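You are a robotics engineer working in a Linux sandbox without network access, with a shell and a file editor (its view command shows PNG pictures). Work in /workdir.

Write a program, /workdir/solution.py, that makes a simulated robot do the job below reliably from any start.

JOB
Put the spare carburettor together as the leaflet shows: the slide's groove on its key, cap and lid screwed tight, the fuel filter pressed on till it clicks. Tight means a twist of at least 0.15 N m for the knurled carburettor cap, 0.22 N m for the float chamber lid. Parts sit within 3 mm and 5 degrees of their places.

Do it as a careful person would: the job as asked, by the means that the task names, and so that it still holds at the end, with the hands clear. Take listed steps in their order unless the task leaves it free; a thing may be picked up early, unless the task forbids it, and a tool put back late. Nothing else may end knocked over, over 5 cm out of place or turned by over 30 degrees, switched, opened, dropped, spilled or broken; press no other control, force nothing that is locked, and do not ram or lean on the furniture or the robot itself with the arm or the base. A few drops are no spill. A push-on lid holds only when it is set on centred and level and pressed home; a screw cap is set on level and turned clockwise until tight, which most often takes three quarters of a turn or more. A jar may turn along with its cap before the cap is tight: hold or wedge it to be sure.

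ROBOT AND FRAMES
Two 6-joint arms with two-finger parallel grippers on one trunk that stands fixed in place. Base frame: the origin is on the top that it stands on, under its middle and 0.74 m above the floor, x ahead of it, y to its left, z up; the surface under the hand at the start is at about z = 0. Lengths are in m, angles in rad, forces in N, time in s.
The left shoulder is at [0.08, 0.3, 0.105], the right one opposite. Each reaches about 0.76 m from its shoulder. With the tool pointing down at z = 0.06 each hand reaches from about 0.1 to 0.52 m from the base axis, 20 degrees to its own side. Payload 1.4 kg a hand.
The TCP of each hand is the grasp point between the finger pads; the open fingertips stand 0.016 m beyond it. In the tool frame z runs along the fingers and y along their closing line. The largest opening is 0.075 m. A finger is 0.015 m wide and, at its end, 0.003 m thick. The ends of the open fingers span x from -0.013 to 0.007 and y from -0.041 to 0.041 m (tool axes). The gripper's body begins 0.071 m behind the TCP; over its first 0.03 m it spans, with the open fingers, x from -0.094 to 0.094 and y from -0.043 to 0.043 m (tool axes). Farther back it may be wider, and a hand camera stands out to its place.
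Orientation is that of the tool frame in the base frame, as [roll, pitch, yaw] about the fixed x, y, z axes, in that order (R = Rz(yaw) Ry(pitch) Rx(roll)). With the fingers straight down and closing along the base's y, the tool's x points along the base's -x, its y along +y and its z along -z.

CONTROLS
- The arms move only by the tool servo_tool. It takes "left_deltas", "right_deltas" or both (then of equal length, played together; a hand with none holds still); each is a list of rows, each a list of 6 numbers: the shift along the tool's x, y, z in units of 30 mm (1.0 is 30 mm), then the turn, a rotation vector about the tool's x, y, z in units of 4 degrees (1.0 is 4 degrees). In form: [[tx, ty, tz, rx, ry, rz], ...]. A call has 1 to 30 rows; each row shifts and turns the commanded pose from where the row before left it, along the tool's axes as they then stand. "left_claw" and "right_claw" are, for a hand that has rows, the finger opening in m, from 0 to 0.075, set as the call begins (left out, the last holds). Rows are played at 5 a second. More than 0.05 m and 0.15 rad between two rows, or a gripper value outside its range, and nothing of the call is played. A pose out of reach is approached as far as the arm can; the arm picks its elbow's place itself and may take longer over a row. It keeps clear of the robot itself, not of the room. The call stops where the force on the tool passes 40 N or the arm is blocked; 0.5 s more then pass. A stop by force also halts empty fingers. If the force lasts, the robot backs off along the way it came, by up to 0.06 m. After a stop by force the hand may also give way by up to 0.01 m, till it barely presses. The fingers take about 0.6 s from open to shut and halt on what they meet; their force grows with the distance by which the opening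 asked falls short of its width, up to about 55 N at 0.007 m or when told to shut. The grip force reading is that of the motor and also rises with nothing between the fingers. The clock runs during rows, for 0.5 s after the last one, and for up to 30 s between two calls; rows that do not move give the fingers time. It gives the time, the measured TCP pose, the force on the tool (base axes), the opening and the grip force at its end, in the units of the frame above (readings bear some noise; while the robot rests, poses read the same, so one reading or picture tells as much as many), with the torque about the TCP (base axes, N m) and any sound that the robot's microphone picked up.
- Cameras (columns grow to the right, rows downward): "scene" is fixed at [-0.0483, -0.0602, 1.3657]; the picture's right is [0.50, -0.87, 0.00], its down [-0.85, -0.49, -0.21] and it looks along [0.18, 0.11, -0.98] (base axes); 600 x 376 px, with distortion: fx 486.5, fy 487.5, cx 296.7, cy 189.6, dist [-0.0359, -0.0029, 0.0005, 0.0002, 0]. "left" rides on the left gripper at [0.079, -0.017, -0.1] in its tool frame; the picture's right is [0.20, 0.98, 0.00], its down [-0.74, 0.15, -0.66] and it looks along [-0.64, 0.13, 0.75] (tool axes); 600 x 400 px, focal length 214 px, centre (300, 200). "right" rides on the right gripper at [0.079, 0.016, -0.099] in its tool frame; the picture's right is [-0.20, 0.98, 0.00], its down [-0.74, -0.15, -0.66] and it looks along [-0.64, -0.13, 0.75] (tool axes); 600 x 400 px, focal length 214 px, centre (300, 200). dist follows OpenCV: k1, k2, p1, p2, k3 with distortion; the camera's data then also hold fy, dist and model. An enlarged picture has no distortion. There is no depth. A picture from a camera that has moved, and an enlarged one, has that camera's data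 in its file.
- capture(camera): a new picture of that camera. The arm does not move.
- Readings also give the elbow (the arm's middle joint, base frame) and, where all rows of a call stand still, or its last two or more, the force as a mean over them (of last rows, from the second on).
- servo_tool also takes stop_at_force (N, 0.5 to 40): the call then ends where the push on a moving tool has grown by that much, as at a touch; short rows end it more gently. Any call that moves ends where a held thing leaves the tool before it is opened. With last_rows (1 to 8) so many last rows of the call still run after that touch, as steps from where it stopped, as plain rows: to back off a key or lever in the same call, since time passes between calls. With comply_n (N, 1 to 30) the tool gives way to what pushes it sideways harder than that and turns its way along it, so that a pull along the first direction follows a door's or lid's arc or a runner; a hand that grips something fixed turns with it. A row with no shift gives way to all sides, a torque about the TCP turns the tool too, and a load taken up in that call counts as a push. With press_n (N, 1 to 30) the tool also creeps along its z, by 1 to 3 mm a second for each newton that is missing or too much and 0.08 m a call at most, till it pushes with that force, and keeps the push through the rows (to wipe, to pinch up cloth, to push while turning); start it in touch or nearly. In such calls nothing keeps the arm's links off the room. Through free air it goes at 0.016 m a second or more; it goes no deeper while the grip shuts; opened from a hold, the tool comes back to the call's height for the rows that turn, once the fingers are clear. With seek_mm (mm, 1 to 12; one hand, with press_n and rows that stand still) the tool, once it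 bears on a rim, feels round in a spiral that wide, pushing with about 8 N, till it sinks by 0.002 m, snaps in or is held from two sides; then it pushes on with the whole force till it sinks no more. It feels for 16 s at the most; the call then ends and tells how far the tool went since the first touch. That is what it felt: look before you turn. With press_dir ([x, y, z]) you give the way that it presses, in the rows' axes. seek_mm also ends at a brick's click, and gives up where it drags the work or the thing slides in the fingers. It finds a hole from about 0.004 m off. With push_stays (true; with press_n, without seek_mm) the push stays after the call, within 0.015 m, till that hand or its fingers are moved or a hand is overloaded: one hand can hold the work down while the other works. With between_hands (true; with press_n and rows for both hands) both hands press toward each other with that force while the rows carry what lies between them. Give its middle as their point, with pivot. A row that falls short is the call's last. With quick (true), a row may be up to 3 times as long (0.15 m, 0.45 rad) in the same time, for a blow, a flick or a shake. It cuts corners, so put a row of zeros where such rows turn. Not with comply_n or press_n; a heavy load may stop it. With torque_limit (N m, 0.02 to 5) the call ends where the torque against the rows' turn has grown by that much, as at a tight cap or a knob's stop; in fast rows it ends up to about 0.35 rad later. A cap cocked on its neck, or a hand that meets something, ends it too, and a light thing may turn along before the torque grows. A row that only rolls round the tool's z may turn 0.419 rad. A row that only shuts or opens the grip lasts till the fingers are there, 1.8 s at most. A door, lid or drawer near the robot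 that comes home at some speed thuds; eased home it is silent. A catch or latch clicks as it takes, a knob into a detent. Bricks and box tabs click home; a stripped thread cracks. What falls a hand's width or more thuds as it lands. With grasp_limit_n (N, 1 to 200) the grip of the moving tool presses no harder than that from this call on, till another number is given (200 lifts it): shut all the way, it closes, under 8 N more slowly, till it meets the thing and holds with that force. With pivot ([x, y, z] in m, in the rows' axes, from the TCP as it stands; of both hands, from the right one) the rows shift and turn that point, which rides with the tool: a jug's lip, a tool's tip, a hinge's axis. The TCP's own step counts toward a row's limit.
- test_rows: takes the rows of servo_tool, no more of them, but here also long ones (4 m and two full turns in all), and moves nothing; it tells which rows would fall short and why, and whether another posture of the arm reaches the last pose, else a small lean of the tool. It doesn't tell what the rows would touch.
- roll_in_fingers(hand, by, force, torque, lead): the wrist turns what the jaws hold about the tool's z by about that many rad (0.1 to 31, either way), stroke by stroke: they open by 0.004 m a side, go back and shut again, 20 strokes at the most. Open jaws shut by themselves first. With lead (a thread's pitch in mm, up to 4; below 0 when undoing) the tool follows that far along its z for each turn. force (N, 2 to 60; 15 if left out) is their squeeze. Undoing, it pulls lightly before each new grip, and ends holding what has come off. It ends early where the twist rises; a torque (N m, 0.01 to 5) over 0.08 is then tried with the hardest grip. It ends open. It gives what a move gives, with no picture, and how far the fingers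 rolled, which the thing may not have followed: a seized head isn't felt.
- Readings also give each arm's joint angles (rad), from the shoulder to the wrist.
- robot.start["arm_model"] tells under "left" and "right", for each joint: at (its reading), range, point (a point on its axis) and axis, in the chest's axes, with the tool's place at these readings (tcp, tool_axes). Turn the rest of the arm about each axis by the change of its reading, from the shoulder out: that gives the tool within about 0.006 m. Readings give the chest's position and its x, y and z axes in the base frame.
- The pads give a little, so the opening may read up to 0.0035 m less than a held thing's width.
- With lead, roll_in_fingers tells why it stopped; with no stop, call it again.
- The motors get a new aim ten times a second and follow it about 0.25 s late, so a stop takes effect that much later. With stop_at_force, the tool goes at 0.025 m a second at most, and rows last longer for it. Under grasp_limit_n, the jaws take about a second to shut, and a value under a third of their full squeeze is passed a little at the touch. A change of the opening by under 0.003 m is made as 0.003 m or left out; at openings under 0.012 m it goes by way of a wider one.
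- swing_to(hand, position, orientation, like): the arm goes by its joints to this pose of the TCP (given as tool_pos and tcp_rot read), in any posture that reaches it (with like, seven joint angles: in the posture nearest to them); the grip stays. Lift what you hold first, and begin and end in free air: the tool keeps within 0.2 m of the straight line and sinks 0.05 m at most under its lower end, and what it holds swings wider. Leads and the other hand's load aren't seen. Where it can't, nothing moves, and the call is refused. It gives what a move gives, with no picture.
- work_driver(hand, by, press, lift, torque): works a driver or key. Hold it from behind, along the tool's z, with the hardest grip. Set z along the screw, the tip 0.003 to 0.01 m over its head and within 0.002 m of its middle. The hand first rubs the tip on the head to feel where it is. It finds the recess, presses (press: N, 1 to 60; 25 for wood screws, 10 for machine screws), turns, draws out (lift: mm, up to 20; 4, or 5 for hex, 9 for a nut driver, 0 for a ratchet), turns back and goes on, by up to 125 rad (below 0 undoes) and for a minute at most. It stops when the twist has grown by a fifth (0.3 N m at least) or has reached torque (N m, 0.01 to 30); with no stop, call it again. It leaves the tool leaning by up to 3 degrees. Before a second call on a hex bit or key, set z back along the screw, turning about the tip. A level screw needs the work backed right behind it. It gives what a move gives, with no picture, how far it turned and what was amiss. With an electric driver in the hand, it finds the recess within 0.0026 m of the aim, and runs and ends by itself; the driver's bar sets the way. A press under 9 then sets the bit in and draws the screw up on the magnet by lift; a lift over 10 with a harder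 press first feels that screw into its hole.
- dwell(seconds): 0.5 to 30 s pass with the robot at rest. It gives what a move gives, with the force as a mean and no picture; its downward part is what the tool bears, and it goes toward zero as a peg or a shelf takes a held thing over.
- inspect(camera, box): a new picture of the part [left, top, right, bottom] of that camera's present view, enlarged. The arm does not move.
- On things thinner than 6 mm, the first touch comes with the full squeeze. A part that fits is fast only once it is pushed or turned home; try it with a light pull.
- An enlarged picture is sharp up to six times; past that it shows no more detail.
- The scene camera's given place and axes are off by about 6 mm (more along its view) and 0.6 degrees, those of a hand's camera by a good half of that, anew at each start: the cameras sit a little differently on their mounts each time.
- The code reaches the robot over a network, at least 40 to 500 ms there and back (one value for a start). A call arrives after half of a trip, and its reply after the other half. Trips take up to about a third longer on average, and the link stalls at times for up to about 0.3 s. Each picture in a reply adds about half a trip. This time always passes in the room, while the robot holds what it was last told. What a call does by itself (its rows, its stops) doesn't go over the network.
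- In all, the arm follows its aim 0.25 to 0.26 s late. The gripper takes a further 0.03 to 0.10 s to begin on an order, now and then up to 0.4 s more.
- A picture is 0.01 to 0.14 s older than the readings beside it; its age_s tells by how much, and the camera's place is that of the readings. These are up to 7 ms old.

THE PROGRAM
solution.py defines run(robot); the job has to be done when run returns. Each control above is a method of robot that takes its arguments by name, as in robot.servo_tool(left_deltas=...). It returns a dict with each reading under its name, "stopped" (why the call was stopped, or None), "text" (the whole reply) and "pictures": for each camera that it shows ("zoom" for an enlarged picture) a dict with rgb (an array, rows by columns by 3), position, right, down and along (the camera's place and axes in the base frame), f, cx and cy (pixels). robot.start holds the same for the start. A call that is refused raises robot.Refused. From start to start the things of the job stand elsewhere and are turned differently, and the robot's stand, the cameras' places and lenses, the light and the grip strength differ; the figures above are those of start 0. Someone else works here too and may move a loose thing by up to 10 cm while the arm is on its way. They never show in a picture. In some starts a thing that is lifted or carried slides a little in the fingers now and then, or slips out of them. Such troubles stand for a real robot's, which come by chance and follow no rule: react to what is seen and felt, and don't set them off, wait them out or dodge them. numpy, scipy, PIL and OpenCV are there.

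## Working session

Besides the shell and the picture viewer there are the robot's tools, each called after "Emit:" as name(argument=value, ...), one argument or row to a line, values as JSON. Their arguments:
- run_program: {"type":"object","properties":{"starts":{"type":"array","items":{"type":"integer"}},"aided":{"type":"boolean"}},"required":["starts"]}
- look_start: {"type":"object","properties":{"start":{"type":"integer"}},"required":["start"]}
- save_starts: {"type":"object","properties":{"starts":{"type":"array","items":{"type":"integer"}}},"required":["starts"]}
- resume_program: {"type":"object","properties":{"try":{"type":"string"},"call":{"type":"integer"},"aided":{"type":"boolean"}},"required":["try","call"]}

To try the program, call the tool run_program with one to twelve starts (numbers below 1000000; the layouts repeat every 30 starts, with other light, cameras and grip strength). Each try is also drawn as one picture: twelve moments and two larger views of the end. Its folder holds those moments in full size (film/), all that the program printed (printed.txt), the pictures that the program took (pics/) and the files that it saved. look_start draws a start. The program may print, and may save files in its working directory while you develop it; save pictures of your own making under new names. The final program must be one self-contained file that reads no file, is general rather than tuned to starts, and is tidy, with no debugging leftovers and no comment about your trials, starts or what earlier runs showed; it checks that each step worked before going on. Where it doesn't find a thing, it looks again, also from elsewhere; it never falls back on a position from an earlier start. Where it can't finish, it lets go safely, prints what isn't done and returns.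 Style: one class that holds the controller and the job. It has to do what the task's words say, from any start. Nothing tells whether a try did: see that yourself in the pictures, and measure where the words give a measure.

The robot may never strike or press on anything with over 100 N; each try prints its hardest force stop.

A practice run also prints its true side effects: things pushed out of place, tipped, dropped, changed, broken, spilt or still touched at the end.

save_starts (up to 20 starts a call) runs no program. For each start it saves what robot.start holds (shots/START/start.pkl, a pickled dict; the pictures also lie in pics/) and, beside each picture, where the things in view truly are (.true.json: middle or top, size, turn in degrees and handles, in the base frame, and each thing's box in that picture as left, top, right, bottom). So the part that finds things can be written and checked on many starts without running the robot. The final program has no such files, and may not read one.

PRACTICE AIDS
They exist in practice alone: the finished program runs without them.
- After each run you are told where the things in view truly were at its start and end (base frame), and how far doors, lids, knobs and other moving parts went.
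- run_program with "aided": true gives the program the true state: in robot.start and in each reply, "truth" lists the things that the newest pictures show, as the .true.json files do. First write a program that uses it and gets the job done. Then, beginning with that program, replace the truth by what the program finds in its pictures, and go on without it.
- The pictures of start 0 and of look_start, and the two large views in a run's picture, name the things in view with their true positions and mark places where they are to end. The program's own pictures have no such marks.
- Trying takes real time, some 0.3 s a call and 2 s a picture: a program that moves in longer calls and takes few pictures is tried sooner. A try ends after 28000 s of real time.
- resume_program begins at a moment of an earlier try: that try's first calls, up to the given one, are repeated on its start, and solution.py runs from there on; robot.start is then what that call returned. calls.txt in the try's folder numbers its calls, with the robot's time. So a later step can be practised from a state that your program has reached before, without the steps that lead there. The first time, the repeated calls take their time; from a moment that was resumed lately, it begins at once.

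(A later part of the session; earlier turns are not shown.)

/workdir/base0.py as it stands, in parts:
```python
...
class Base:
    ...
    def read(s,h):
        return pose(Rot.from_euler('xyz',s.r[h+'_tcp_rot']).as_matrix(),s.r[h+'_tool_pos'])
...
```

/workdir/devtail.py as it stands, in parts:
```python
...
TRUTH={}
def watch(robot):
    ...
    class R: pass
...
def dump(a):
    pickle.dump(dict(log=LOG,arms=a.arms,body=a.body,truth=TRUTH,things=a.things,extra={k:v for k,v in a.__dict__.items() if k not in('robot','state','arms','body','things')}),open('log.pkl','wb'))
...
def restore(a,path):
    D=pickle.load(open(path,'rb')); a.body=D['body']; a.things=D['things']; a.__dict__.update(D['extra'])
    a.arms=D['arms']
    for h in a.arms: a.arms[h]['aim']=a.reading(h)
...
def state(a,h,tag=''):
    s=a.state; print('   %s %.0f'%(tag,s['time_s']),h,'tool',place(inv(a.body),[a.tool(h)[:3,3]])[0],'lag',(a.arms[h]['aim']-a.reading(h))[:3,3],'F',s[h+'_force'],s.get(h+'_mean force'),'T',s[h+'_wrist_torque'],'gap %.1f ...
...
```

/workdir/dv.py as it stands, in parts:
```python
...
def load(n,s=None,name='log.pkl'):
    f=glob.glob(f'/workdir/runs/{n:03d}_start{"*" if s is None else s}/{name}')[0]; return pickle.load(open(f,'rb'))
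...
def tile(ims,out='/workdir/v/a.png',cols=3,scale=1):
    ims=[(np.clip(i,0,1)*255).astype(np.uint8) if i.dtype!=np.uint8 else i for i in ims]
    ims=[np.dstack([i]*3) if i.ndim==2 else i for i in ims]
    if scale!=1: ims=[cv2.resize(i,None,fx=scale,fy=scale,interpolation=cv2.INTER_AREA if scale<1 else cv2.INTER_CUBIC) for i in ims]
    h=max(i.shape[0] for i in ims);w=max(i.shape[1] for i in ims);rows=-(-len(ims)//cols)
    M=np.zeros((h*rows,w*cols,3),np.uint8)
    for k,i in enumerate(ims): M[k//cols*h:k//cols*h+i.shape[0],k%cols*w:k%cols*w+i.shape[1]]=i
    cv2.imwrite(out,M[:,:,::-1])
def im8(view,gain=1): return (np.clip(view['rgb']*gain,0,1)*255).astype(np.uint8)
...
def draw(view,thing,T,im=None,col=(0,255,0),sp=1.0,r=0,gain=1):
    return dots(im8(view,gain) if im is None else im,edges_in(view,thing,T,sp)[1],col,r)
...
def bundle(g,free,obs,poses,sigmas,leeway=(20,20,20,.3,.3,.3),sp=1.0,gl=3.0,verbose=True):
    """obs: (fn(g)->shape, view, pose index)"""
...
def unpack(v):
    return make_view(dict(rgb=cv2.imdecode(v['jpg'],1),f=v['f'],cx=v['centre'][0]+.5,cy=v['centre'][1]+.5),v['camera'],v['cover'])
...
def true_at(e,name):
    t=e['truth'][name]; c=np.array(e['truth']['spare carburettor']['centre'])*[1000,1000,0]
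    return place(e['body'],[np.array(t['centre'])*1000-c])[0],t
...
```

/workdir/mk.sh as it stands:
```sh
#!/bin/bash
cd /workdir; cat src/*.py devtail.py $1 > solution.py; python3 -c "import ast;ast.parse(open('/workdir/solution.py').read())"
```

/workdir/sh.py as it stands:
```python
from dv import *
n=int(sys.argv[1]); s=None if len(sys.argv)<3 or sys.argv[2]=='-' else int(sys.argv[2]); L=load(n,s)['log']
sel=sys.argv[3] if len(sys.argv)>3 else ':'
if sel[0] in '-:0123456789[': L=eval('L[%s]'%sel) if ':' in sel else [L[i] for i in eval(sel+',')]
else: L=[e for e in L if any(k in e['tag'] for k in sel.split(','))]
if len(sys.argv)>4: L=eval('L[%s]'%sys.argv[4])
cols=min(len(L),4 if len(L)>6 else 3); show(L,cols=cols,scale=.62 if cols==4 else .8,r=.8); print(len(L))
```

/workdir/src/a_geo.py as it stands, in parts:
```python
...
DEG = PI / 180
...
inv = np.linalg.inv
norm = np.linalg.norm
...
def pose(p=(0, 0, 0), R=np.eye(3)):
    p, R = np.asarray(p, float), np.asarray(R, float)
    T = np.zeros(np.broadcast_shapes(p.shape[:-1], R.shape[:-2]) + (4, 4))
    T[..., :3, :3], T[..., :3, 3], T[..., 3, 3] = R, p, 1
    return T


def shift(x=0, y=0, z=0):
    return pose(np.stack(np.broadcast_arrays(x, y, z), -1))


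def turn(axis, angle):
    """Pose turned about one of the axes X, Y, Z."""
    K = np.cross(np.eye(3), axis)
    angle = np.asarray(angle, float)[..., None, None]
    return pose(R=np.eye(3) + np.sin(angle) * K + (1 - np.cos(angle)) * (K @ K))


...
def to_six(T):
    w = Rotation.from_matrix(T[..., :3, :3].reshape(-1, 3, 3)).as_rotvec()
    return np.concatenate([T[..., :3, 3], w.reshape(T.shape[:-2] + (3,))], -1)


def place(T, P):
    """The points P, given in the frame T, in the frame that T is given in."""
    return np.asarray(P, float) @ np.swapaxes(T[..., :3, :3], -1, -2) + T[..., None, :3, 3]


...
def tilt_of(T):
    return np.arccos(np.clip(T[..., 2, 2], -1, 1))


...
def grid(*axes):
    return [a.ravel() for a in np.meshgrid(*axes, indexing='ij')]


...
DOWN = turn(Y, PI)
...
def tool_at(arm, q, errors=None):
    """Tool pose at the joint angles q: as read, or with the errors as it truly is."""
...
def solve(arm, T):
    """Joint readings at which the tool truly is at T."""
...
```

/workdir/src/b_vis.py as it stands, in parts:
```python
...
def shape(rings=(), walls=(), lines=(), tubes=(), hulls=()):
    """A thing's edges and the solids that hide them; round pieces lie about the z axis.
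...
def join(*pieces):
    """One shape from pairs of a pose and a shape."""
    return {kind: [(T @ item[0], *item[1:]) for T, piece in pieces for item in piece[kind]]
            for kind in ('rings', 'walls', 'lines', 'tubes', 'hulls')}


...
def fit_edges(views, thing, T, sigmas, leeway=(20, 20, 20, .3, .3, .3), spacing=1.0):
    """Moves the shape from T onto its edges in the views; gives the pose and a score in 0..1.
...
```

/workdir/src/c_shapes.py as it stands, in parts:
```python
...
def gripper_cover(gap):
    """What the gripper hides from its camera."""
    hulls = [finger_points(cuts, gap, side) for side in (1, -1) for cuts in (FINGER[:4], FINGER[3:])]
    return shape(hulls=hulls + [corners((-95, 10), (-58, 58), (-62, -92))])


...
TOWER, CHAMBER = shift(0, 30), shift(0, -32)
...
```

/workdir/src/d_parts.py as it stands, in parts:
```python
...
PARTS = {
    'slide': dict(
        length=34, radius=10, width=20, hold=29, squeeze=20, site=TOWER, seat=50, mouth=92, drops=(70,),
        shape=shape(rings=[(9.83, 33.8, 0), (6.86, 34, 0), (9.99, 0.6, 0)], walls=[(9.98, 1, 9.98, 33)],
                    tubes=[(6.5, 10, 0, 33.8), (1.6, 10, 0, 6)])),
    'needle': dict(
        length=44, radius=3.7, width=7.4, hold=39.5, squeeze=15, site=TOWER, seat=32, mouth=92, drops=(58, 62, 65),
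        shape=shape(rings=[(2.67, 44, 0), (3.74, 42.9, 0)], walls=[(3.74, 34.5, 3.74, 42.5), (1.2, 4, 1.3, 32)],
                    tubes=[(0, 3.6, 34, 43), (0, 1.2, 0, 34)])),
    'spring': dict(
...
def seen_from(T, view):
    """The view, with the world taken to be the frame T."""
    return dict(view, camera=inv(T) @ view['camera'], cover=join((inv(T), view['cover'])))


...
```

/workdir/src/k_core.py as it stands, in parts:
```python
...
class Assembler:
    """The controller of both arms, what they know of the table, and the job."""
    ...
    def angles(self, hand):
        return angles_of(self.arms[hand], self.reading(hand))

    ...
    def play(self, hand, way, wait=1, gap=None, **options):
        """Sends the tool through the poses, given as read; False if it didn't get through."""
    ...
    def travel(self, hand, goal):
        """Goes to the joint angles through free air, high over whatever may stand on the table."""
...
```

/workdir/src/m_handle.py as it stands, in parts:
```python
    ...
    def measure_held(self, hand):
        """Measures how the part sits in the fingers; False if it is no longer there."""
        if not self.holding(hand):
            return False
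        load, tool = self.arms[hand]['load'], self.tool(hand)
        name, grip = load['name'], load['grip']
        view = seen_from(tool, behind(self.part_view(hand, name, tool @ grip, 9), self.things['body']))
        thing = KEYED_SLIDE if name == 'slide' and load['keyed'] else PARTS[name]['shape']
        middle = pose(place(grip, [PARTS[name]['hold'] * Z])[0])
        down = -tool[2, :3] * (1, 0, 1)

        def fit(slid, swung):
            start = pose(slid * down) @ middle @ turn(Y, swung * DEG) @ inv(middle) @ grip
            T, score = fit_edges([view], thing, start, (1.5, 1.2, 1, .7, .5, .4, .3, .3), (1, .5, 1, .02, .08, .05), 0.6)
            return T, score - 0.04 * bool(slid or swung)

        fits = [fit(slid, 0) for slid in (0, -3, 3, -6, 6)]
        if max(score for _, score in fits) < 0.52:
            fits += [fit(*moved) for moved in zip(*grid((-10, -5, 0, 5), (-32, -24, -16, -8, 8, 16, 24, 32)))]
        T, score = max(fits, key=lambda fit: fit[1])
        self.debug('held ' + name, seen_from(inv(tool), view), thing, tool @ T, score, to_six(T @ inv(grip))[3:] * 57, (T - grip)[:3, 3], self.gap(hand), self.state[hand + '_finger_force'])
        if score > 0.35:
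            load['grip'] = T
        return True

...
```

```bash
cd /workdir; grep -n "" runs/023_start5/printed.txt | sed -n '22,75p' | cut -c1-220; python3 sh.py 23 5 'needle,site' ':12'
```

```text
22:  172 #64 plan slide left [190.   5.] 11.00 -0.27 0.14 None
23:  182 #67 lying slide 0.78 [ 0.03  1.87  0.82  0.45 -0.11 -1.09]
24:  186 #69 settle [-0.33  0.14 -0.1   0.13 -0.1   0.32]
25:  186 #70 lying slide 0.73 [-0.23 -0.11 -0.41  0.03 -0.07 -0.32]
26:  190 #73 settle [ 0.32 -0.   -1.31 -0.1  -0.09 -0.26]
27:  194 #74 grip 19.20 16.90
28:  197 #76 held slide 0.78 [-0.28 -0.8  -0.3 ] [-0.03 -0.01 -0.33] 19.20 16.80
29:  199 #78 held slide 0.78 [-0.01 -0.01 -0.02] [ 0.03 -0.   -0.05] 19.20 16.70
30:  204 #81 settle [-0.19  0.42  0.1  -0.04  0.01 -0.17]
31:  210 #85 lying slide 0.67 [ -1.19   0.3    0.22  -0.48  -0.6  120.58]
32:  210 #85 plan slide left [300. -10.] 13.00 -0.11 0.17 None
33:  220 #88 lying slide 0.76 [  -0.68   -2.51   -1.58   -0.2     0.71 -121.73]
34:  222 #89 plan slide left [190.   5.] 11.00 -0.33 0.08 None
35:  231 #92 lying slide 0.68 [ -2.13  -1.07   0.88   0.1   -0.82 122.32]
36:  232 #93 plan slide left [300. -10.] 13.00 -0.11 0.17 None
37:  241 #96 lying slide 0.77 [  -0.16   -1.73   -0.7    -0.24    0.83 -121.82]
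38:  243 #97 plan slide left [190.   5.] 11.00 -0.33 0.08 None
39:  252 #100 lying slide 0.77 [-1.87 -0.81  0.5   0.74 -0.14  0.57]
40:  256 #102 settle [-0.14  0.16  0.06  0.06 -0.2   0.3 ]
41:  256 #103 lying slide 0.66 [  0.11   0.1    0.37   0.     0.11 121.52]
42:  258 #104 plan slide left [300. -10.] 13.00 -0.11 0.17 None
43:  267 #107 lying slide 0.77 [  -0.62   -2.46   -1.05   -0.22    0.65 -122.66]
44:  269 #108 plan slide left [190.   5.] 11.00 -0.32 0.09 None
45:  278 #111 lying slide 0.67 [ -2.41  -1.04   1.14   0.31  -0.65 121.68]
46:  280 #112 plan slide left [300. -10.] 13.00 -0.11 0.17 None
47:  288 #115 lying slide 0.77 [   0.13   -1.94   -1.33   -0.39    0.62 -121.69]
48:  290 #116 plan slide left [190.   5.] 11.00 -0.32 0.09 None
49:  299 #119 lying slide 0.75 [-1.5  -0.87  1.05  0.67  0.02  1.  ]
50:  304 #122 settle [-0.08 -0.27 -0.34  0.04 -0.15 -0.05]
51:  304 #123 lying slide 0.68 [ 0.54 -0.16  0.3  -0.18  0.24  0.46]
52:  309 #126 settle [ 0.17  0.23 -0.72  0.16  0.06 -0.11]
53:  313 #127 grip 19.20 16.70
54:  316 #129 held slide 0.78 [ 0.24 -0.44  0.22] [-0.47 -0.26 -0.35] 19.20 16.90
55:  326 #132 body 0.68 [ 0.51  0.74 -0.51  0.05 -0.03  0.19]
56:  326 #133 held slide 0.80 [ 0.25  1.21 -0.37] [-0.28  0.05  1.04] 19.20 16.90
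57:  331 #136 settle [ 0.23 -0.47 -0.09  0.3  -0.05 -0.17]
58:  331 #137 body 0.67 [ 1.06  0.26 -0.09  0.04 -0.07  0.14]
59:  331 #138 held slide 0.81 [-0.08  0.09 -0.15] [-0.04  0.06  0.13] 19.20 16.50
60:  336 #141 settle [-0.04 -0.03 -0.64 -0.21  0.11 -0.16]
61:  339 #143 held slide 0.80 [-0.01  0.24 -0.12] [ 0.2   0.   -0.07] 19.20 16.70
62:  339 #143 inserted [ 0.   -0.45  2.38] 70
63:  345 #147 body 0.67 [-0.6   0.24 -0.36  0.06 -0.05  0.02]
64:  345 #148 scores [0.45 0.73 0.81 0.8  0.45 0.46 0.43 0.4  0.32 0.25 0.35 0.38 0.43 0.47 0.34 0.35 0.34 0.33 0.29 0.3  0.31 0.33 0.32 0.33 0.3  0.28 0.24 0.24 0.26 0.26 0.28 0.26 0.24 0.24 0.23 0.24 0.23 0.23 0.22
65: 0.23 0.23 0.24 0.25 0.24 0.26]
66:  345 #148 site slide 0.81 [-0.02 -0.02  0.12  0.08 -0.02 -0.  ]
67:   TRUE slide [ 0. 30. 67.] yaw -89.0 tilt 0 [0.05, 0.084] {}
68:======= needle
69:  345 #148 plan needle left [340. -15.] 14.50 -0.66 -0.32 None
70:  360 #151 lying needle 0.80 [ 2.92  0.35  0.21 -0.01 -0.04  0.  ]
71:  365 #154 settle [ 0.73 -0.68 -0.26 -0.34  0.22 -0.05]
72:  365 #155 lying needle 0.80 [ 0.35 -0.09  0.29 -0.02 -0.17  0.  ]
73:  367 #156 settle [-0.01  0.07  0.28  0.08 -0.07 -0.26]
74:  370 #157 grip 6.20 18.10
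75:  373 #159 held needle 0.57 [ 0.2  -0.1  -0.33] [-0.68 -0.17 -0.21] 6.20 17.10
12
```

View /workdir/v/a.png

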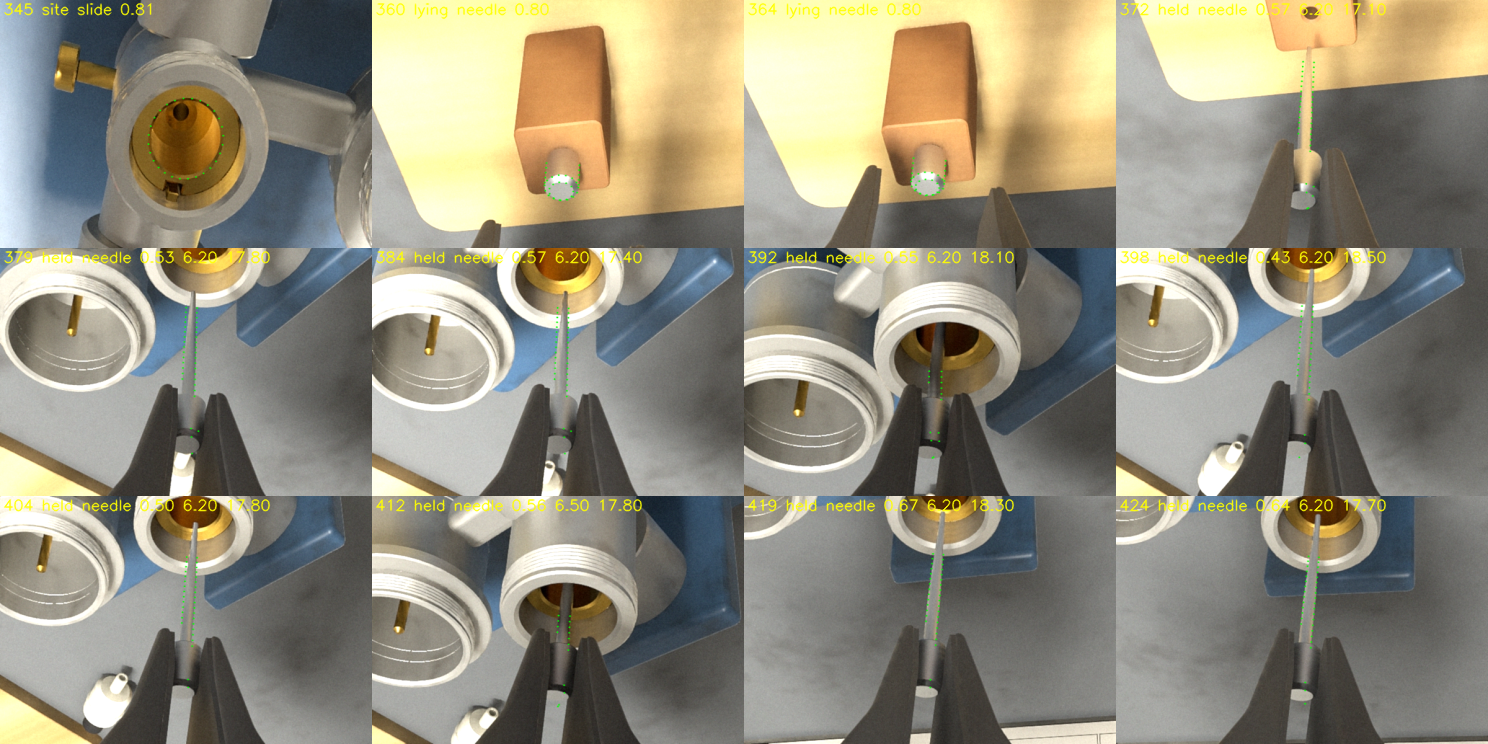

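```bash
cd /workdir; python3 - <<'E'
s=open('/workdir/devtail.py').read()
s+='''
import sys,traceback,contextlib
def guarded(a,f,tail=6):
    with open('out.txt','w') as o, contextlib.redirect_stdout(o):
        try: f()
        except Exception: print(traceback.format_exc()[-700:])
    dump(a); L=open('out.txt').read().strip().split('\\n')
    print(a.fitted,*[l[:150] for l in L[-tail:] if tail],sep='\\n')
def resumed2(robot,run,s,after,call=0):
    st=pickle.load(open(f'/workdir/shots/{s}/start.pkl','rb')); w=watch(robot); now=w.start; w.start=st; CALLS[0]=call
    a=Assembler(w); a.state=now; p=f'/workdir/runs/{run:03d}_start{s}/after_{after}.pkl'; restore(a,p)
    for k,v in pickle.load(open(p,'rb'))['truth'].items(): TRUTH.setdefault(k,v)
    return a
def checkpoint(a,n):
    print('CHECKPOINT',n,CALLS[0])
    pickle.dump(dict(log=[],arms=a.arms,body=a.body,truth=TRUTH,things=a.things,extra={k:v for k,v in a.__dict__.items() if k not in('robot','state','arms','body','things')}),open(f'after_{n}.pkl','wb'))
'''
open('/workdir/devtail.py','w').write(s)
E
cat > x7.py <<'E'
def run(robot):
    a=resumed2(robot,23,5,'slide',148); h='left'; arm=a.arms[h]; R=[]
    def go():
        rng=np.random.default_rng(0)
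        g=a.body@TOWER@shift(z=135)@turn(Z,-0.8)@turn(Y,-15*DEG)@DOWN
        q0=solve(arm,g); a.travel(h,q0); q=q0.copy(); v=np.zeros(6)
        for k in range(110):
            flip=rng.random(6)<0.25; v=np.where(flip|(v==0),-np.sign(q-q0+1e-9*rng.normal(size=6)),np.sign(v))*rng.uniform(0,1,6)*(.003,.004,.005,.006,.006,.008)*(3 if k>80 else 1)
            q=q+v; a.play(h,tool_at(arm,q),wait=1 if k%2 else 3); R.append((q,a.angles(h),a.state[h+'_joint angles'],a.state[h+'_force']))
        a.R=R
    guarded(a,go)
E
./mk.sh x7.py; python3 - <<'E'
from dv import *
for e in load(23,5)['log']:
    if 'held needle' in e['tag']:
        p,t=true_at(e,'jet needle'); print(e['t'],place(inv(e['body']),[p])[0],t['tilt'],t['foot_top_z'],place(inv(e['body'])@e['T'],[(0,0,22),(0,0,0)]).ravel(),tilt_of(e['T'])/DEG)
E
```

```text
372.9 [ 74. 277.  77.] 0 [0.055, 0.099] [ 76.76 277.98  77.65  76.82 277.84  55.66] 0.401014988009887
379.8 [ -2.  29. 125.] 0 [0.103, 0.147] [ -0.4   27.71 124.78  -0.44  27.55 102.78] 0.434215527175968
384.7 [  0.  31. 118.] 1 [0.096, 0.14] [  1.13  29.29 117.35   1.06  29.29  95.35] 0.20422311799686438
392.6 [-1. 28. 88.] 13 [0.065, 0.11] [ 4.29 23.27 84.78  4.37 22.76 62.79] 1.320281600889492
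398.4 [ -5.  34. 126.] 10 [0.103, 0.148] [ -0.75  30.24 123.48  -1.09  31.23 101.5 ] 2.733050302831835
404.3 [ -4.  34. 120.] 7 [0.097, 0.142] [  1.13  29.88 117.91   1.2   29.98  95.91] 0.3179925343940857
412.9 [-2. 31. 88.] 13 [0.065, 0.11] [ 5.55 24.78 85.02  5.33 24.67 63.02] 0.6408361885671696
419.1 [ -9.  31. 127.] 10 [0.104, 0.149] [ -0.88  29.07 124.56  -0.67  29.7  102.57] 1.7367272480480105
424.1 [ -7.  30. 120.] 10 [0.098, 0.142] [  1.78  29.29 118.22   1.72  29.27  96.22] 0.16109007809444417
432.5 [ 2. 28. 99.] 36 [0.079, 0.119] [24.83 19.67 92.35 37.35 15.41 74.77] 36.9497516336712
442.1 [ 68. 279.  87.] 27 [0.066, 0.109] [ 79.59 278.57  84.87  77.22 279.91  63.04] 7.11712089073512
```

Emit:
resume_program(
  try="023_start5",
  call=148,
  aided=true,
)

```text
start 5: the program ran to its end; ended at 495 s after 111 calls; force stops 0; side effects: none; picture: runs/024_start5/film.png
truly, at the start (base frame, m): spare carburettor middle [0.235, -0.023, 0.046], turned -90.0 degrees; throttle slide middle [0.436, 0.229, 0.017], turned -179.0 degrees; slide spring middle [0.278, 0.133, 0.013], turned -108.0 degrees; brass float middle [0.362, -0.291, 0.027], turned -7.0 degrees; red fibre washer middle [0.25, -0.333, 0.018], turned -90.0 degrees; knurled carburettor cap middle [0.21, 0.222, 0.022], turned 114.0 degrees; float chamber lid middle [0.155, -0.4, 0.013], turned -92.0 degrees; fuel filter middle [0.35, -0.149, 0.01], turned -64.0 degrees; float parts board middle [0.295, -0.288, 0.01], turned -90.0 degrees; slide parts board middle [0.261, 0.291, 0.023], turned -80.0 degrees; carburettor leaflet middle [0.576, -0.042, 0.133], turned -89.0 degrees
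truly, at the end (base frame, m): spare carburettor middle [0.235, -0.023, 0.046], turned -90.0 degrees; throttle slide middle [0.235, 0.007, 0.067], turned -89.0 degrees; brass float middle [0.362, -0.291, 0.027], turned -7.0 degrees; red fibre washer middle [0.25, -0.333, 0.018], turned -90.0 degrees; knurled carburettor cap middle [0.21, 0.222, 0.022], turned 114.0 degrees; float chamber lid middle [0.155, -0.4, 0.013], turned -92.0 degrees; fuel filter middle [0.35, -0.149, 0.01], turned -64.0 degrees; float parts board middle [0.295, -0.288, 0.01], turned -90.0 degrees; slide parts board middle [0.261, 0.291, 0.023], turned -80.0 degrees; carburettor leaflet middle [0.576, -0.042, 0.133], turned -89.0 degrees
['slide']
```

```bash
cd /workdir; cat > t20.py <<'E'
from dv import *
R=load(24,5)['extra']['R']
Q=np.array([r[0] for r in R]); M=np.array([r[1] for r in R])
W,H=1400,150; im=np.full((6*H,W,3),255,np.uint8)
for j in range(6):
    c=Q[:,j].mean(); sc=H*0.45/np.abs(np.r_[Q[:,j],M[:,j]]-c).max()
    for A,col in((Q,(255,0,0)),(M,(0,0,255))):
        pts=np.c_[np.arange(len(Q))*12+30,j*H+H/2-(A[:,j]-c)*sc].astype(np.int32); cv2.polylines(im,[pts],False,col,1,cv2.LINE_AA)
    d=np.diff(M[:,j]); lag=(Q-M)[1:,j]
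    print(j,'range %.4f'%(H*.45/sc),'lag up',np.percentile(lag[d>.0012],[10,50,90])*1e3,'down',np.percentile(lag[d<-.0012],[10,50,90])*1e3,'still',np.percentile(lag[abs(d)<.0005],[0,50,100])*1e3)
tile([im],cols=1)
E
python3 t20.py
```

```text
0 range 0.0516 lag up [1.09 3.66 5.77] down [1.97 3.95 5.81] still [1.84 4.83 7.12]
1 range 0.0275 lag up [-6.37 -3.22 -1.56] down [-6.12 -2.65 -0.23] still [-7.7  -1.86  1.26]
2 range 0.0703 lag up [-0.66  2.18  8.04] down [ 0.01  6.22 10.25] still [ 0.75  5.88 13.8 ]
3 range 0.0623 lag up [-11.79  -6.52  -2.99] down [-12.52  -7.35  -3.92] still [-13.95  -6.91  -3.72]
4 range 0.0870 lag up [-4.69 -0.55  4.26] down [-5.91 -3.23  1.13] still [-6.54  1.64  5.47]
5 range 0.1003 lag up [0.43 2.71 6.46] down [-3.13 -0.64  5.18] still [-4.78  3.78  6.61]
```

View /workdir/v/a.png

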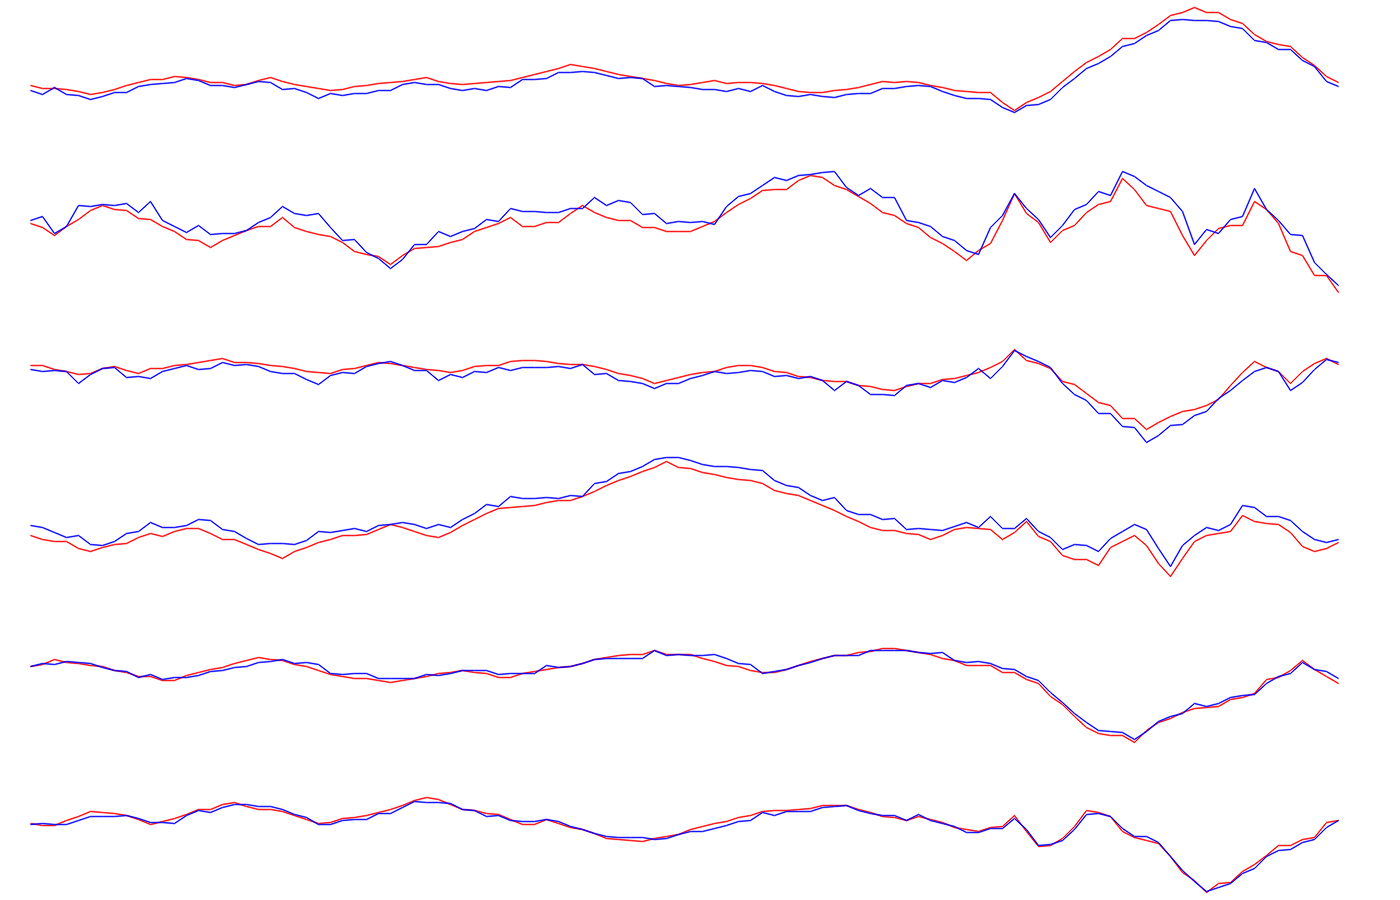

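```bash
cd /workdir; cat > t20.py <<'E'
from dv import *
D=load(24,5); R=D['extra']['R']; arm=D['arms']['left']
Q=np.array([r[0] for r in R]); M=np.array([r[1] for r in R])
A=tool_at(arm,Q); B=tool_at(arm,M)
lag=to_six(inv(B)@A)*[1,1,1,1e3,1e3,1e3]; step=to_six(inv(A[:-1])@A[1:])*[1,1,1,1e3,1e3,1e3]
print('mean',lag.mean(0),'sd',lag.std(0),'wait3',lag[::2].std(0),'wait1',lag[1::2].std(0))
l=lag-lag.mean(0)
for k in range(20,44): print(k,step[k-1],'|',l[k],R[k][3])
print([np.corrcoef(step[:,j],l[1:,j])[0,1].round(2) for j in range(6)],[np.corrcoef(l[:-1,j],l[1:,j])[0,1].round(2) for j in range(6)])
E
python3 t20.py
```

```text
mean [-0.84  1.04  0.18  1.35 -6.07 -2.26] sd [0.59 0.51 0.52 3.19 2.68 3.56] wait3 [0.57 0.45 0.53 3.32 2.6  3.49] wait1 [0.62 0.56 0.51 3.05 2.76 3.63]
20 [-1.27  0.12 -0.13  2.68 -4.21 -2.49] | [-0.04  0.23  0.39 -3.64 -0.97 -4.85] [-0.5, 0.0, 1.2]
21 [-1.03 -1.32  1.03  1.4  -1.94 -0.75] | [-0.82  0.5   0.5  -0.46 -4.93 -6.54] [-1.4, 2.7, -0.8]
22 [ 0.67 -1.74 -2.12  5.57 -0.12 -4.13] | [ 0.35 -0.32 -0.62  0.06 -0.87 -1.93] [1.0, -0.6, -0.9]
23 [ 0.26 -1.44 -1.36  3.97  0.02 -4.04] | [ 1.27 -0.53 -0.32  4.03  2.14 -6.04] [-0.7, 1.5, -1.2]
24 [ 0.97 -1.43 -0.71  4.94  3.25 -4.04] | [ 1.22  0.34  0.05  5.53  0.6  -3.05] [1.1, -1.2, -0.1]
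25 [ 0.77 -1.25 -0.53  4.97  2.49  3.5 ] | [-0.14 -0.52 -0.36  0.13 -0.81  3.59] [1.1, -2.4, 0.4]
26 [ 1.63  0.44 -0.27  1.44  4.43  3.9 ] | [0.43 0.17 0.42 0.09 4.32 0.62] [1.1, -1.9, 0.2]
27 [ 0.17  0.47 -0.93  2.66 -2.05 -1.07] | [ 0.51 -0.13 -0.36  4.76  1.27 -0.41] [1.0, -1.4, 0.2]
28 [ 0.92  0.46  0.18 -0.4   2.51  2.89] | [-0.14  0.19 -0.34  4.35  2.76  2.54] [2.5, -2.1, 2.2]
29 [2.24 0.7  0.31 0.39 8.44 2.42] | [ 0.46  0.45  0.54 -0.69  5.89 -1.64] [-0.6, 0.5, -0.9]
30 [ 0.52 -0.04 -1.54  3.32 -0.33  4.27] | [ 0.05  0.29 -0.2   2.63  5.56  2.62] [0.6, -1.8, -0.1]
31 [-1.13  0.99  0.83 -3.72 -1.21  4.5 ] | [-0.06 -0.34  0.5  -0.1   4.12  2.23] [-1.2, 2.2, -1.5]
32 [-1.69  0.88  0.62 -1.71 -3.93  5.83] | [-0.28 -0.31  0.14 -1.25 -0.1   1.2 ] [1.0, -1.7, 1.6]
33 [-1.56  0.82 -0.12 -1.85 -5.68  4.64] | [-0.8   0.21 -0.08  1.9  -0.79  5.61] [-0.6, 1.8, -0.7]
34 [-0.55 -0.46 -0.07 -3.49 -2.67 -1.44] | [ 0.34  0.16  0.5  -3.58 -2.47  4.13] [-1.8, 1.1, -0.8]
35 [ 0.63 -0.43 -0.08 -1.35  4.43 -5.75] | [-0.02  0.33 -0.4  -3.33  0.89 -3.55] [1.0, -1.4, 0.8]
36 [ 1.97  0.14  0.56 -3.76  8.64 -6.95] | [ 0.92  0.62  0.48 -2.4   3.81 -2.49] [0.4, -1.2, 1.3]
37 [ 2.59 -0.12  1.53  1.28 12.88 -1.57] | [ 0.54 -0.38  0.61  1.52  3.8  -0.68] [1.0, 0.4, 0.5]
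38 [ 1.62  0.22  0.56 -0.22  8.61 -5.74] | [0.3  0.57 0.68 2.62 1.66 0.83] [-1.6, 2.1, -1.3]
39 [ 1.44 -0.43  0.41  3.95  7.6  -1.95] | [ 0.67 -0.13  0.07  1.76  5.3   0.04] [1.3, -0.6, 1.5]
40 [ 1.17  0.07  1.3  -0.91  6.62 -8.8 ] | [ 0.6  -0.02  0.98  4.07  2.2  -1.48] [-1.9, 2.8, -0.9]
41 [ 0.3   1.43 -0.71 -6.12 -1.82 -9.51] | [ 0.72 -0.72 -0.12 -0.87 -0.34 -4.08] [0.9, -2.8, 0.6]
42 [-0.08  0.95 -0.16 -2.46 -0.05 -1.71] | [ 0.64  0.22 -0.29 -3.32 -0.37 -5.8 ] [0.5, -2.1, 1.1]
43 [ 0.14  1.52  0.14 -3.4   2.39  5.83] | [ 0.81 -0.16  0.03  2.93  2.99 -2.  ] [-1.6, 1.4, -2.2]
[np.float64(0.39), np.float64(0.43), np.float64(0.45), np.float64(0.49), np.float64(0.54), np.float64(0.66)] [np.float64(0.59), np.float64(0.44), np.float64(0.49), np.float64(0.57), np.float64(0.48), np.float64(0.6)]
```

```bash
cd /workdir; cat > t21.py <<'E'
from dv import *
L=load(23,5)['log']; N=[e for e in L if 'held needle' in e['tag']]
ims=[im8(unpack(e['view']))[10:380,200:400] for e in [N[0],N[1],N[2],N[4],N[7]]]
e=[e for e in L if 'site slide' in e['tag']][0]; ims.append(im8(unpack(e['view']),1.3)[30:400,200:400])
tile(ims,cols=6,scale=1.35)
print(unpack(N[0]['view'])['f'],unpack(e['view'])['f'],norm(e['view']['camera'][:3,3]-e['T'][:3,3]))
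E
python3 t21.py
```

```text
1190.1 1260.1 192.95781955630048
```

View /workdir/v/a.png

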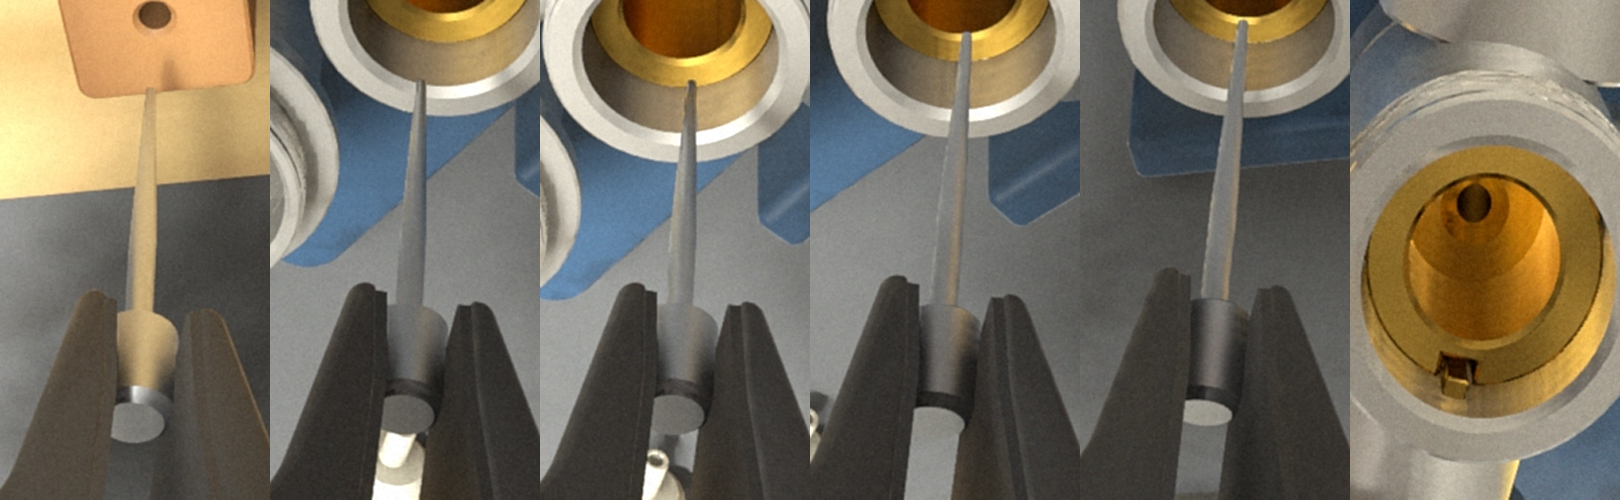

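```bash
cd /workdir; cat > t21.py <<'E'
from dv import *
def m(g):
    return shape(rings=[(g['rt'],44,0),(g['ro'],g['zo'],0),(g['ro'],g['zb'],1),(g['r0'],g['z0'],1)],walls=[(g['ro'],34.5,g['ro'],42.5),(g['r1'],g['zk'],g['r1'],33),(g['r0'],g['z0'],g['r1'],g['zk'])],
      tubes=[(0,3.6,g['zb'],g['zo']),(0,g['r0'],g['z0'],34)])
g=dict(rt=2.67,ro=3.74,zo=42.9,zb=34,r0=.55,z0=0,r1=1.4,zk=18)
N=[]
for r,s,k in((23,5,3),(23,0,3),(16,4,3)):
    N+=[e for e in load(r,s)['log'] if 'held needle' in e['tag']][:k]
V=[unpack(e['view']) for e in N]
for v,e in zip(V,N): v['cover']=join((e['tools']['left'],gripper_cover(e['gaps']['left']+1.5)))
P=[pose(e['T'][:3,3]+e['T'][:3,2]*39.5)@shift(z=-39.5) for e in N]
obs=[(m,v,k) for k,v in enumerate(V)]
g=bundle(g,['rt','ro','zo','zb','r0','z0','r1','zk'],obs,P,(1.5,1,.7,.5,.4,.3,.25,.2,.2),(1,1,1,.015,.015,.01),.4,gl=1.5)
tile([draw(v,m(g),T,sp=.7)[10:380,215:385] for v,T in zip(V,P)],cols=9,scale=1.05)
E
python3 t21.py
```

```text
score 0.67 rt=2.69(0.02) ro=3.74(0.03) zo=43.00(0.04) zb=34.02(0.07) r0=0.51(0.02) z0=-0.67(0.28) r1=1.27(0.01) zk=20.16(0.54)
```

View /workdir/v/a.png

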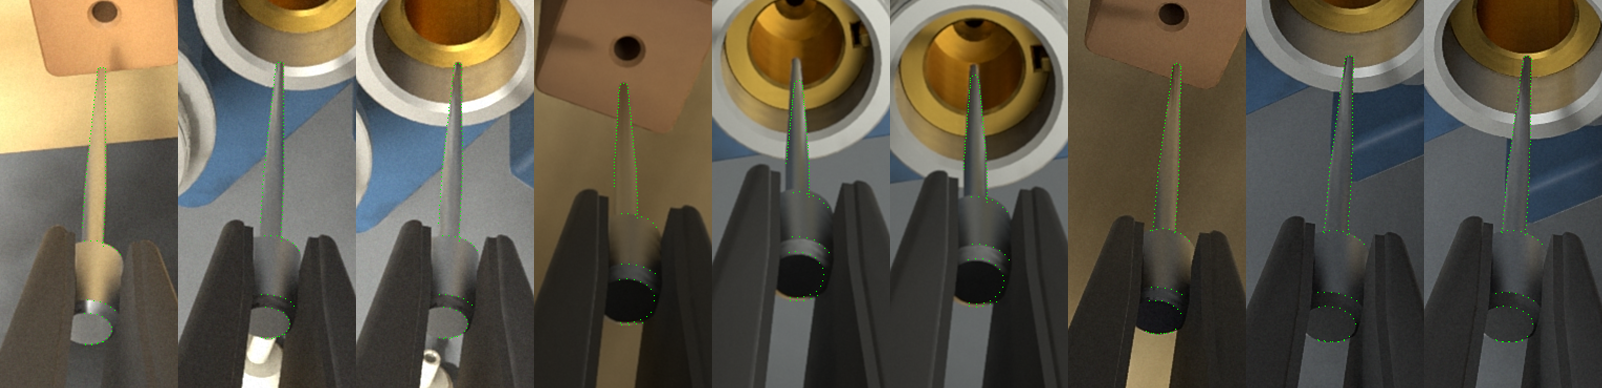

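```bash
cd /workdir; python3 - <<'E'
s=open('/workdir/src/d_parts.py').read()
s=s.replace('''        shape=shape(rings=[(2.67, 44, 0), (3.74, 42.9, 0)], walls=[(3.74, 34.5, 3.74, 42.5), (1.2, 4, 1.3, 32)],
                    tubes=[(0, 3.6, 34, 43), (0, 1.2, 0, 34)])),''','''        shape=shape(rings=[(2.69, 44, 0), (3.74, 43, 0), (3.74, 34, 1)] + [(0.5, 0, 1)] * 6,
                    walls=[(3.74, 34.5, 3.74, 42.5), (1.27, 20, 1.27, 33), (0.51, 0, 1.27, 20)],
                    tubes=[(0, 3.7, 34, 43), (0, 0.5, 0, 34)])),''')
s+='''

def fit_held(view, thing, grip, hold, down):
    """The pose in the fingers of a part that may have slid down or swung about its height hold.

    The view is seen from the tool; gives the pose and the score of the fit.
    """
    middle = pose(place(grip, [hold * Z])[0])
    held = inv(middle) @ grip
    thing = join((held, thing))

    def fit(slid, swung):
        start = pose(slid * down * (1, 0, 1)) @ middle @ turn(Y, swung * DEG)
        T, score = fit_edges([view], thing, start, (1.2, 1, .7, .5, .4, .3, .25), (.7, .5, .7, .02, .04, .05), 0.6)
        return T @ held, score - 0.004 * abs(slid) - 0.002 * abs(swung)

    fits = [fit(*moved) for moved in zip(*grid((-3, 0, 3), (-8, -4, 0, 4, 8)))]
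    if max(score for _, score in fits) < 0.55:
        fits += [fit(*moved) for moved in zip(*grid((-9, -6, -3, 0, 3, 6), np.arange(-36, 37, 6)))]
    return max(fits, key=lambda item: item[1])
'''
open('/workdir/src/d_parts.py','w').write(s)
s=open('/workdir/src/m_handle.py').read()
i=s.index("        middle = pose(place(grip, [PARTS[name]['hold']"); j=s.index("        self.debug('held '")
s=s[:i]+"        T, score = fit_held(view, thing, grip, PARTS[name]['hold'], -tool[2, :3])\n"+s[j:]
open('/workdir/src/m_handle.py','w').write(s)
E
cat > t22.py <<'E'
from dv import *
ims=[]
for r,s in((23,5),(23,0),(16,4)):
  L=load(r,s)['log']; grip=None
  for e in L:
    if 'lying needle' in e['tag']: T0=e['T']
    if 'held needle' in e['tag']:
        tool=e['tools']['left']; v=seen_from(tool,unpack(e['view']))
        if grip is None: grip=inv(tool)@pose(e['T'][:3,3]+e['T'][:3,2]*39.5)@shift(z=-39.5)
        t=time.time(); grip,sc=fit_held(v,PARTS['needle']['shape'],grip,39.5,-tool[2,:3]); p,tr=true_at(e,'jet needle'); T=tool@grip
        print(s,e['t'],'%.2f'%sc,'true',place(inv(e['body']),[p])[0],tr['tilt'],tr['foot_top_z'],'est',place(inv(e['body'])@T,[(0,0,22)]).ravel(),'%.1f'%(tilt_of(T)/DEG),'tip in tool',grip[:3,3],'hold',place(grip,[39.5*Z])[0],'%.1fs'%(time.time()-t))
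        ims.append(draw(v,PARTS['needle']['shape'],grip,sp=.7)[10:380,215:385])
tile(ims,cols=10,scale=.9)
E
python3 t22.py
```

```text
5 372.9 0.78 true [ 74. 277.  77.] 0 [0.055, 0.099] est [ 76.76 277.99  77.69] 0.5 tip in tool [ 7.45 -0.28 52.71] hold [-2.59  0.04 14.51] 0.4s
5 379.8 0.75 true [ -2.  29. 125.] 0 [0.103, 0.147] est [ -0.52  27.91 124.86] 0.2 tip in tool [ 7.39 -0.23 52.76] hold [-2.6   0.02 14.54] 0.4s
5 384.7 0.75 true [  0.  31. 118.] 1 [0.096, 0.14] est [  1.28  29.17 117.7 ] 2.1 tip in tool [ 5.97  0.08 53.03] hold [-2.65 -0.03 14.48] 0.4s
5 392.6 0.64 true [-1. 28. 88.] 13 [0.065, 0.11] est [ 4.61 23.01 85.48] 4.6 tip in tool [ 5.12  0.96 52.58] hold [-3.26  0.42 13.98] 0.3s
5 398.4 0.60 true [ -5.  34. 126.] 10 [0.103, 0.148] est [ -3.63  32.86 124.51] 8.8 tip in tool [12.59 -0.01 50.09] hold [-3.29  0.15 13.92] 0.4s
5 404.3 0.71 true [ -4.  34. 120.] 7 [0.097, 0.142] est [ -2.1   32.73 118.95] 6.6 tip in tool [13.13 -0.09 49.9 ] hold [-3.24  0.16 13.95] 0.4s
5 412.9 0.66 true [-2. 31. 88.] 13 [0.065, 0.11] est [ 1.01 29.12 86.38] 10.1 tip in tool [15.8   0.51 47.94] hold [-3.68  0.22 13.58] 0.3s
5 419.1 0.82 true [ -9.  31. 127.] 10 [0.104, 0.149] est [ -6.65  30.39 125.91] 9.4 tip in tool [15.68  0.08 48.13] hold [-3.39  0.05 13.54] 0.4s
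5 424.1 0.83 true [ -7.  30. 120.] 10 [0.098, 0.142] est [ -4.06  30.49 119.7 ] 9.6 tip in tool [15.95  0.03 47.94] hold [-3.33  0.07 13.46] 0.4s
5 432.5 0.59 true [ 2. 28. 99.] 36 [0.079, 0.119] est [ 1.84 27.17 97.88] 40.3 tip in tool [31.06  1.32 27.82] hold [-4.54  0.19 10.76] 2.1s
5 442.1 0.64 true [ 68. 279.  87.] 27 [0.066, 0.109] est [ 67.47 279.18  88.44] 39.1 tip in tool [27.53 -0.87 34.12] hold [-4.48  0.05 10.99] 0.4s
0 244.2 0.66 true [101. 220.  76.] 0 [0.054, 0.098] est [100.65 220.99  75.78] 0.3 tip in tool [-1.93  0.07 52.48] hold [-1.95  0.24 12.98] 0.4s
0 250.7 0.81 true [ -0.  26. 128.] 6 [0.105, 0.15] est [ -0.93  26.76 125.61] 6.2 tip in tool [-1.82  0.16 52.61] hold [-1.99  0.2  13.11] 0.4s
0 256.0 0.84 true [ -0.  27. 118.] 6 [0.096, 0.141] est [ -0.85  28.81 116.05] 6.4 tip in tool [-1.81  0.19 52.71] hold [-2.05  0.17 13.21] 0.4s
0 264.3 0.77 true [-1. 25. 88.] 2 [0.066, 0.11] est [-1.61 27.18 84.58] 2.0 tip in tool [-6.49  0.2  52.28] hold [-2.35  0.27 13.  ] 0.3s
0 269.0 0.69 true [ -0.  29. 124.] 1 [0.102, 0.146] est [  0.05  31.54 120.42] 1.3 tip in tool [-7.73  0.38 54.61] hold [-3.57  0.56 15.33] 0.4s
0 275.6 0.87 true [ -0.  27. 119.] 7 [0.097, 0.141] est [ -0.23  28.38 114.84] 7.5 tip in tool [-7.76  0.37 54.58] hold [-3.55  0.61 15.31] 0.4s
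0 283.9 0.63 true [-1. 24. 88.] 1 [0.066, 0.11] est [-2.21 25.15 84.97] 1.5 tip in tool [-11.85   0.34  51.19] hold [-2.2   0.42 12.89] 0.3s
0 288.6 0.78 true [  1.  29. 126.] 2 [0.104, 0.148] est [  0.63  30.54 123.71] 1.7 tip in tool [-12.16   0.35  51.15] hold [-2.23  0.19 12.92] 0.3s
0 294.2 0.81 true [  1.  29. 119.] 1 [0.097, 0.141] est [ -0.74  29.04 117.16] 1.5 tip in tool [-12.06   0.41  51.12] hold [-2.17  0.17 12.88] 0.3s
0 302.4 0.79 true [-0. 29. 82.] 1 [0.06, 0.104] est [-1.04 29.54 82.37] 1.0 tip in tool [-11.2    0.19  48.67] hold [-0.66 -0.06 10.6 ] 0.3s
4 245.3 0.71 true [ 99. 220.  77.] 0 [0.055, 0.099] est [ 97.17 223.34  76.52] 0.3 tip in tool [ 4.18  0.39 54.31] hold [-2.93  0.27 15.45] 0.3s
4 252.0 0.70 true [  0.  30. 125.] 1 [0.103, 0.147] est [  1.29  29.68 123.86] 1.1 tip in tool [ 4.17  0.33 54.29] hold [-2.93  0.23 15.44] 0.3s
4 257.8 0.75 true [ -1.  31. 117.] 1 [0.095, 0.139] est [ -0.53  29.84 115.85] 1.3 tip in tool [ 4.09  0.34 54.32] hold [-2.96  0.22 15.46] 0.3s
4 269.9 0.43 true [-1. 30. 82.] 2 [0.06, 0.104] est [ 7.   25.63 77.18] 27.9 tip in tool [-14.44   1.71  58.55] hold [-2.04  1.01 21.05] 1.7s
```

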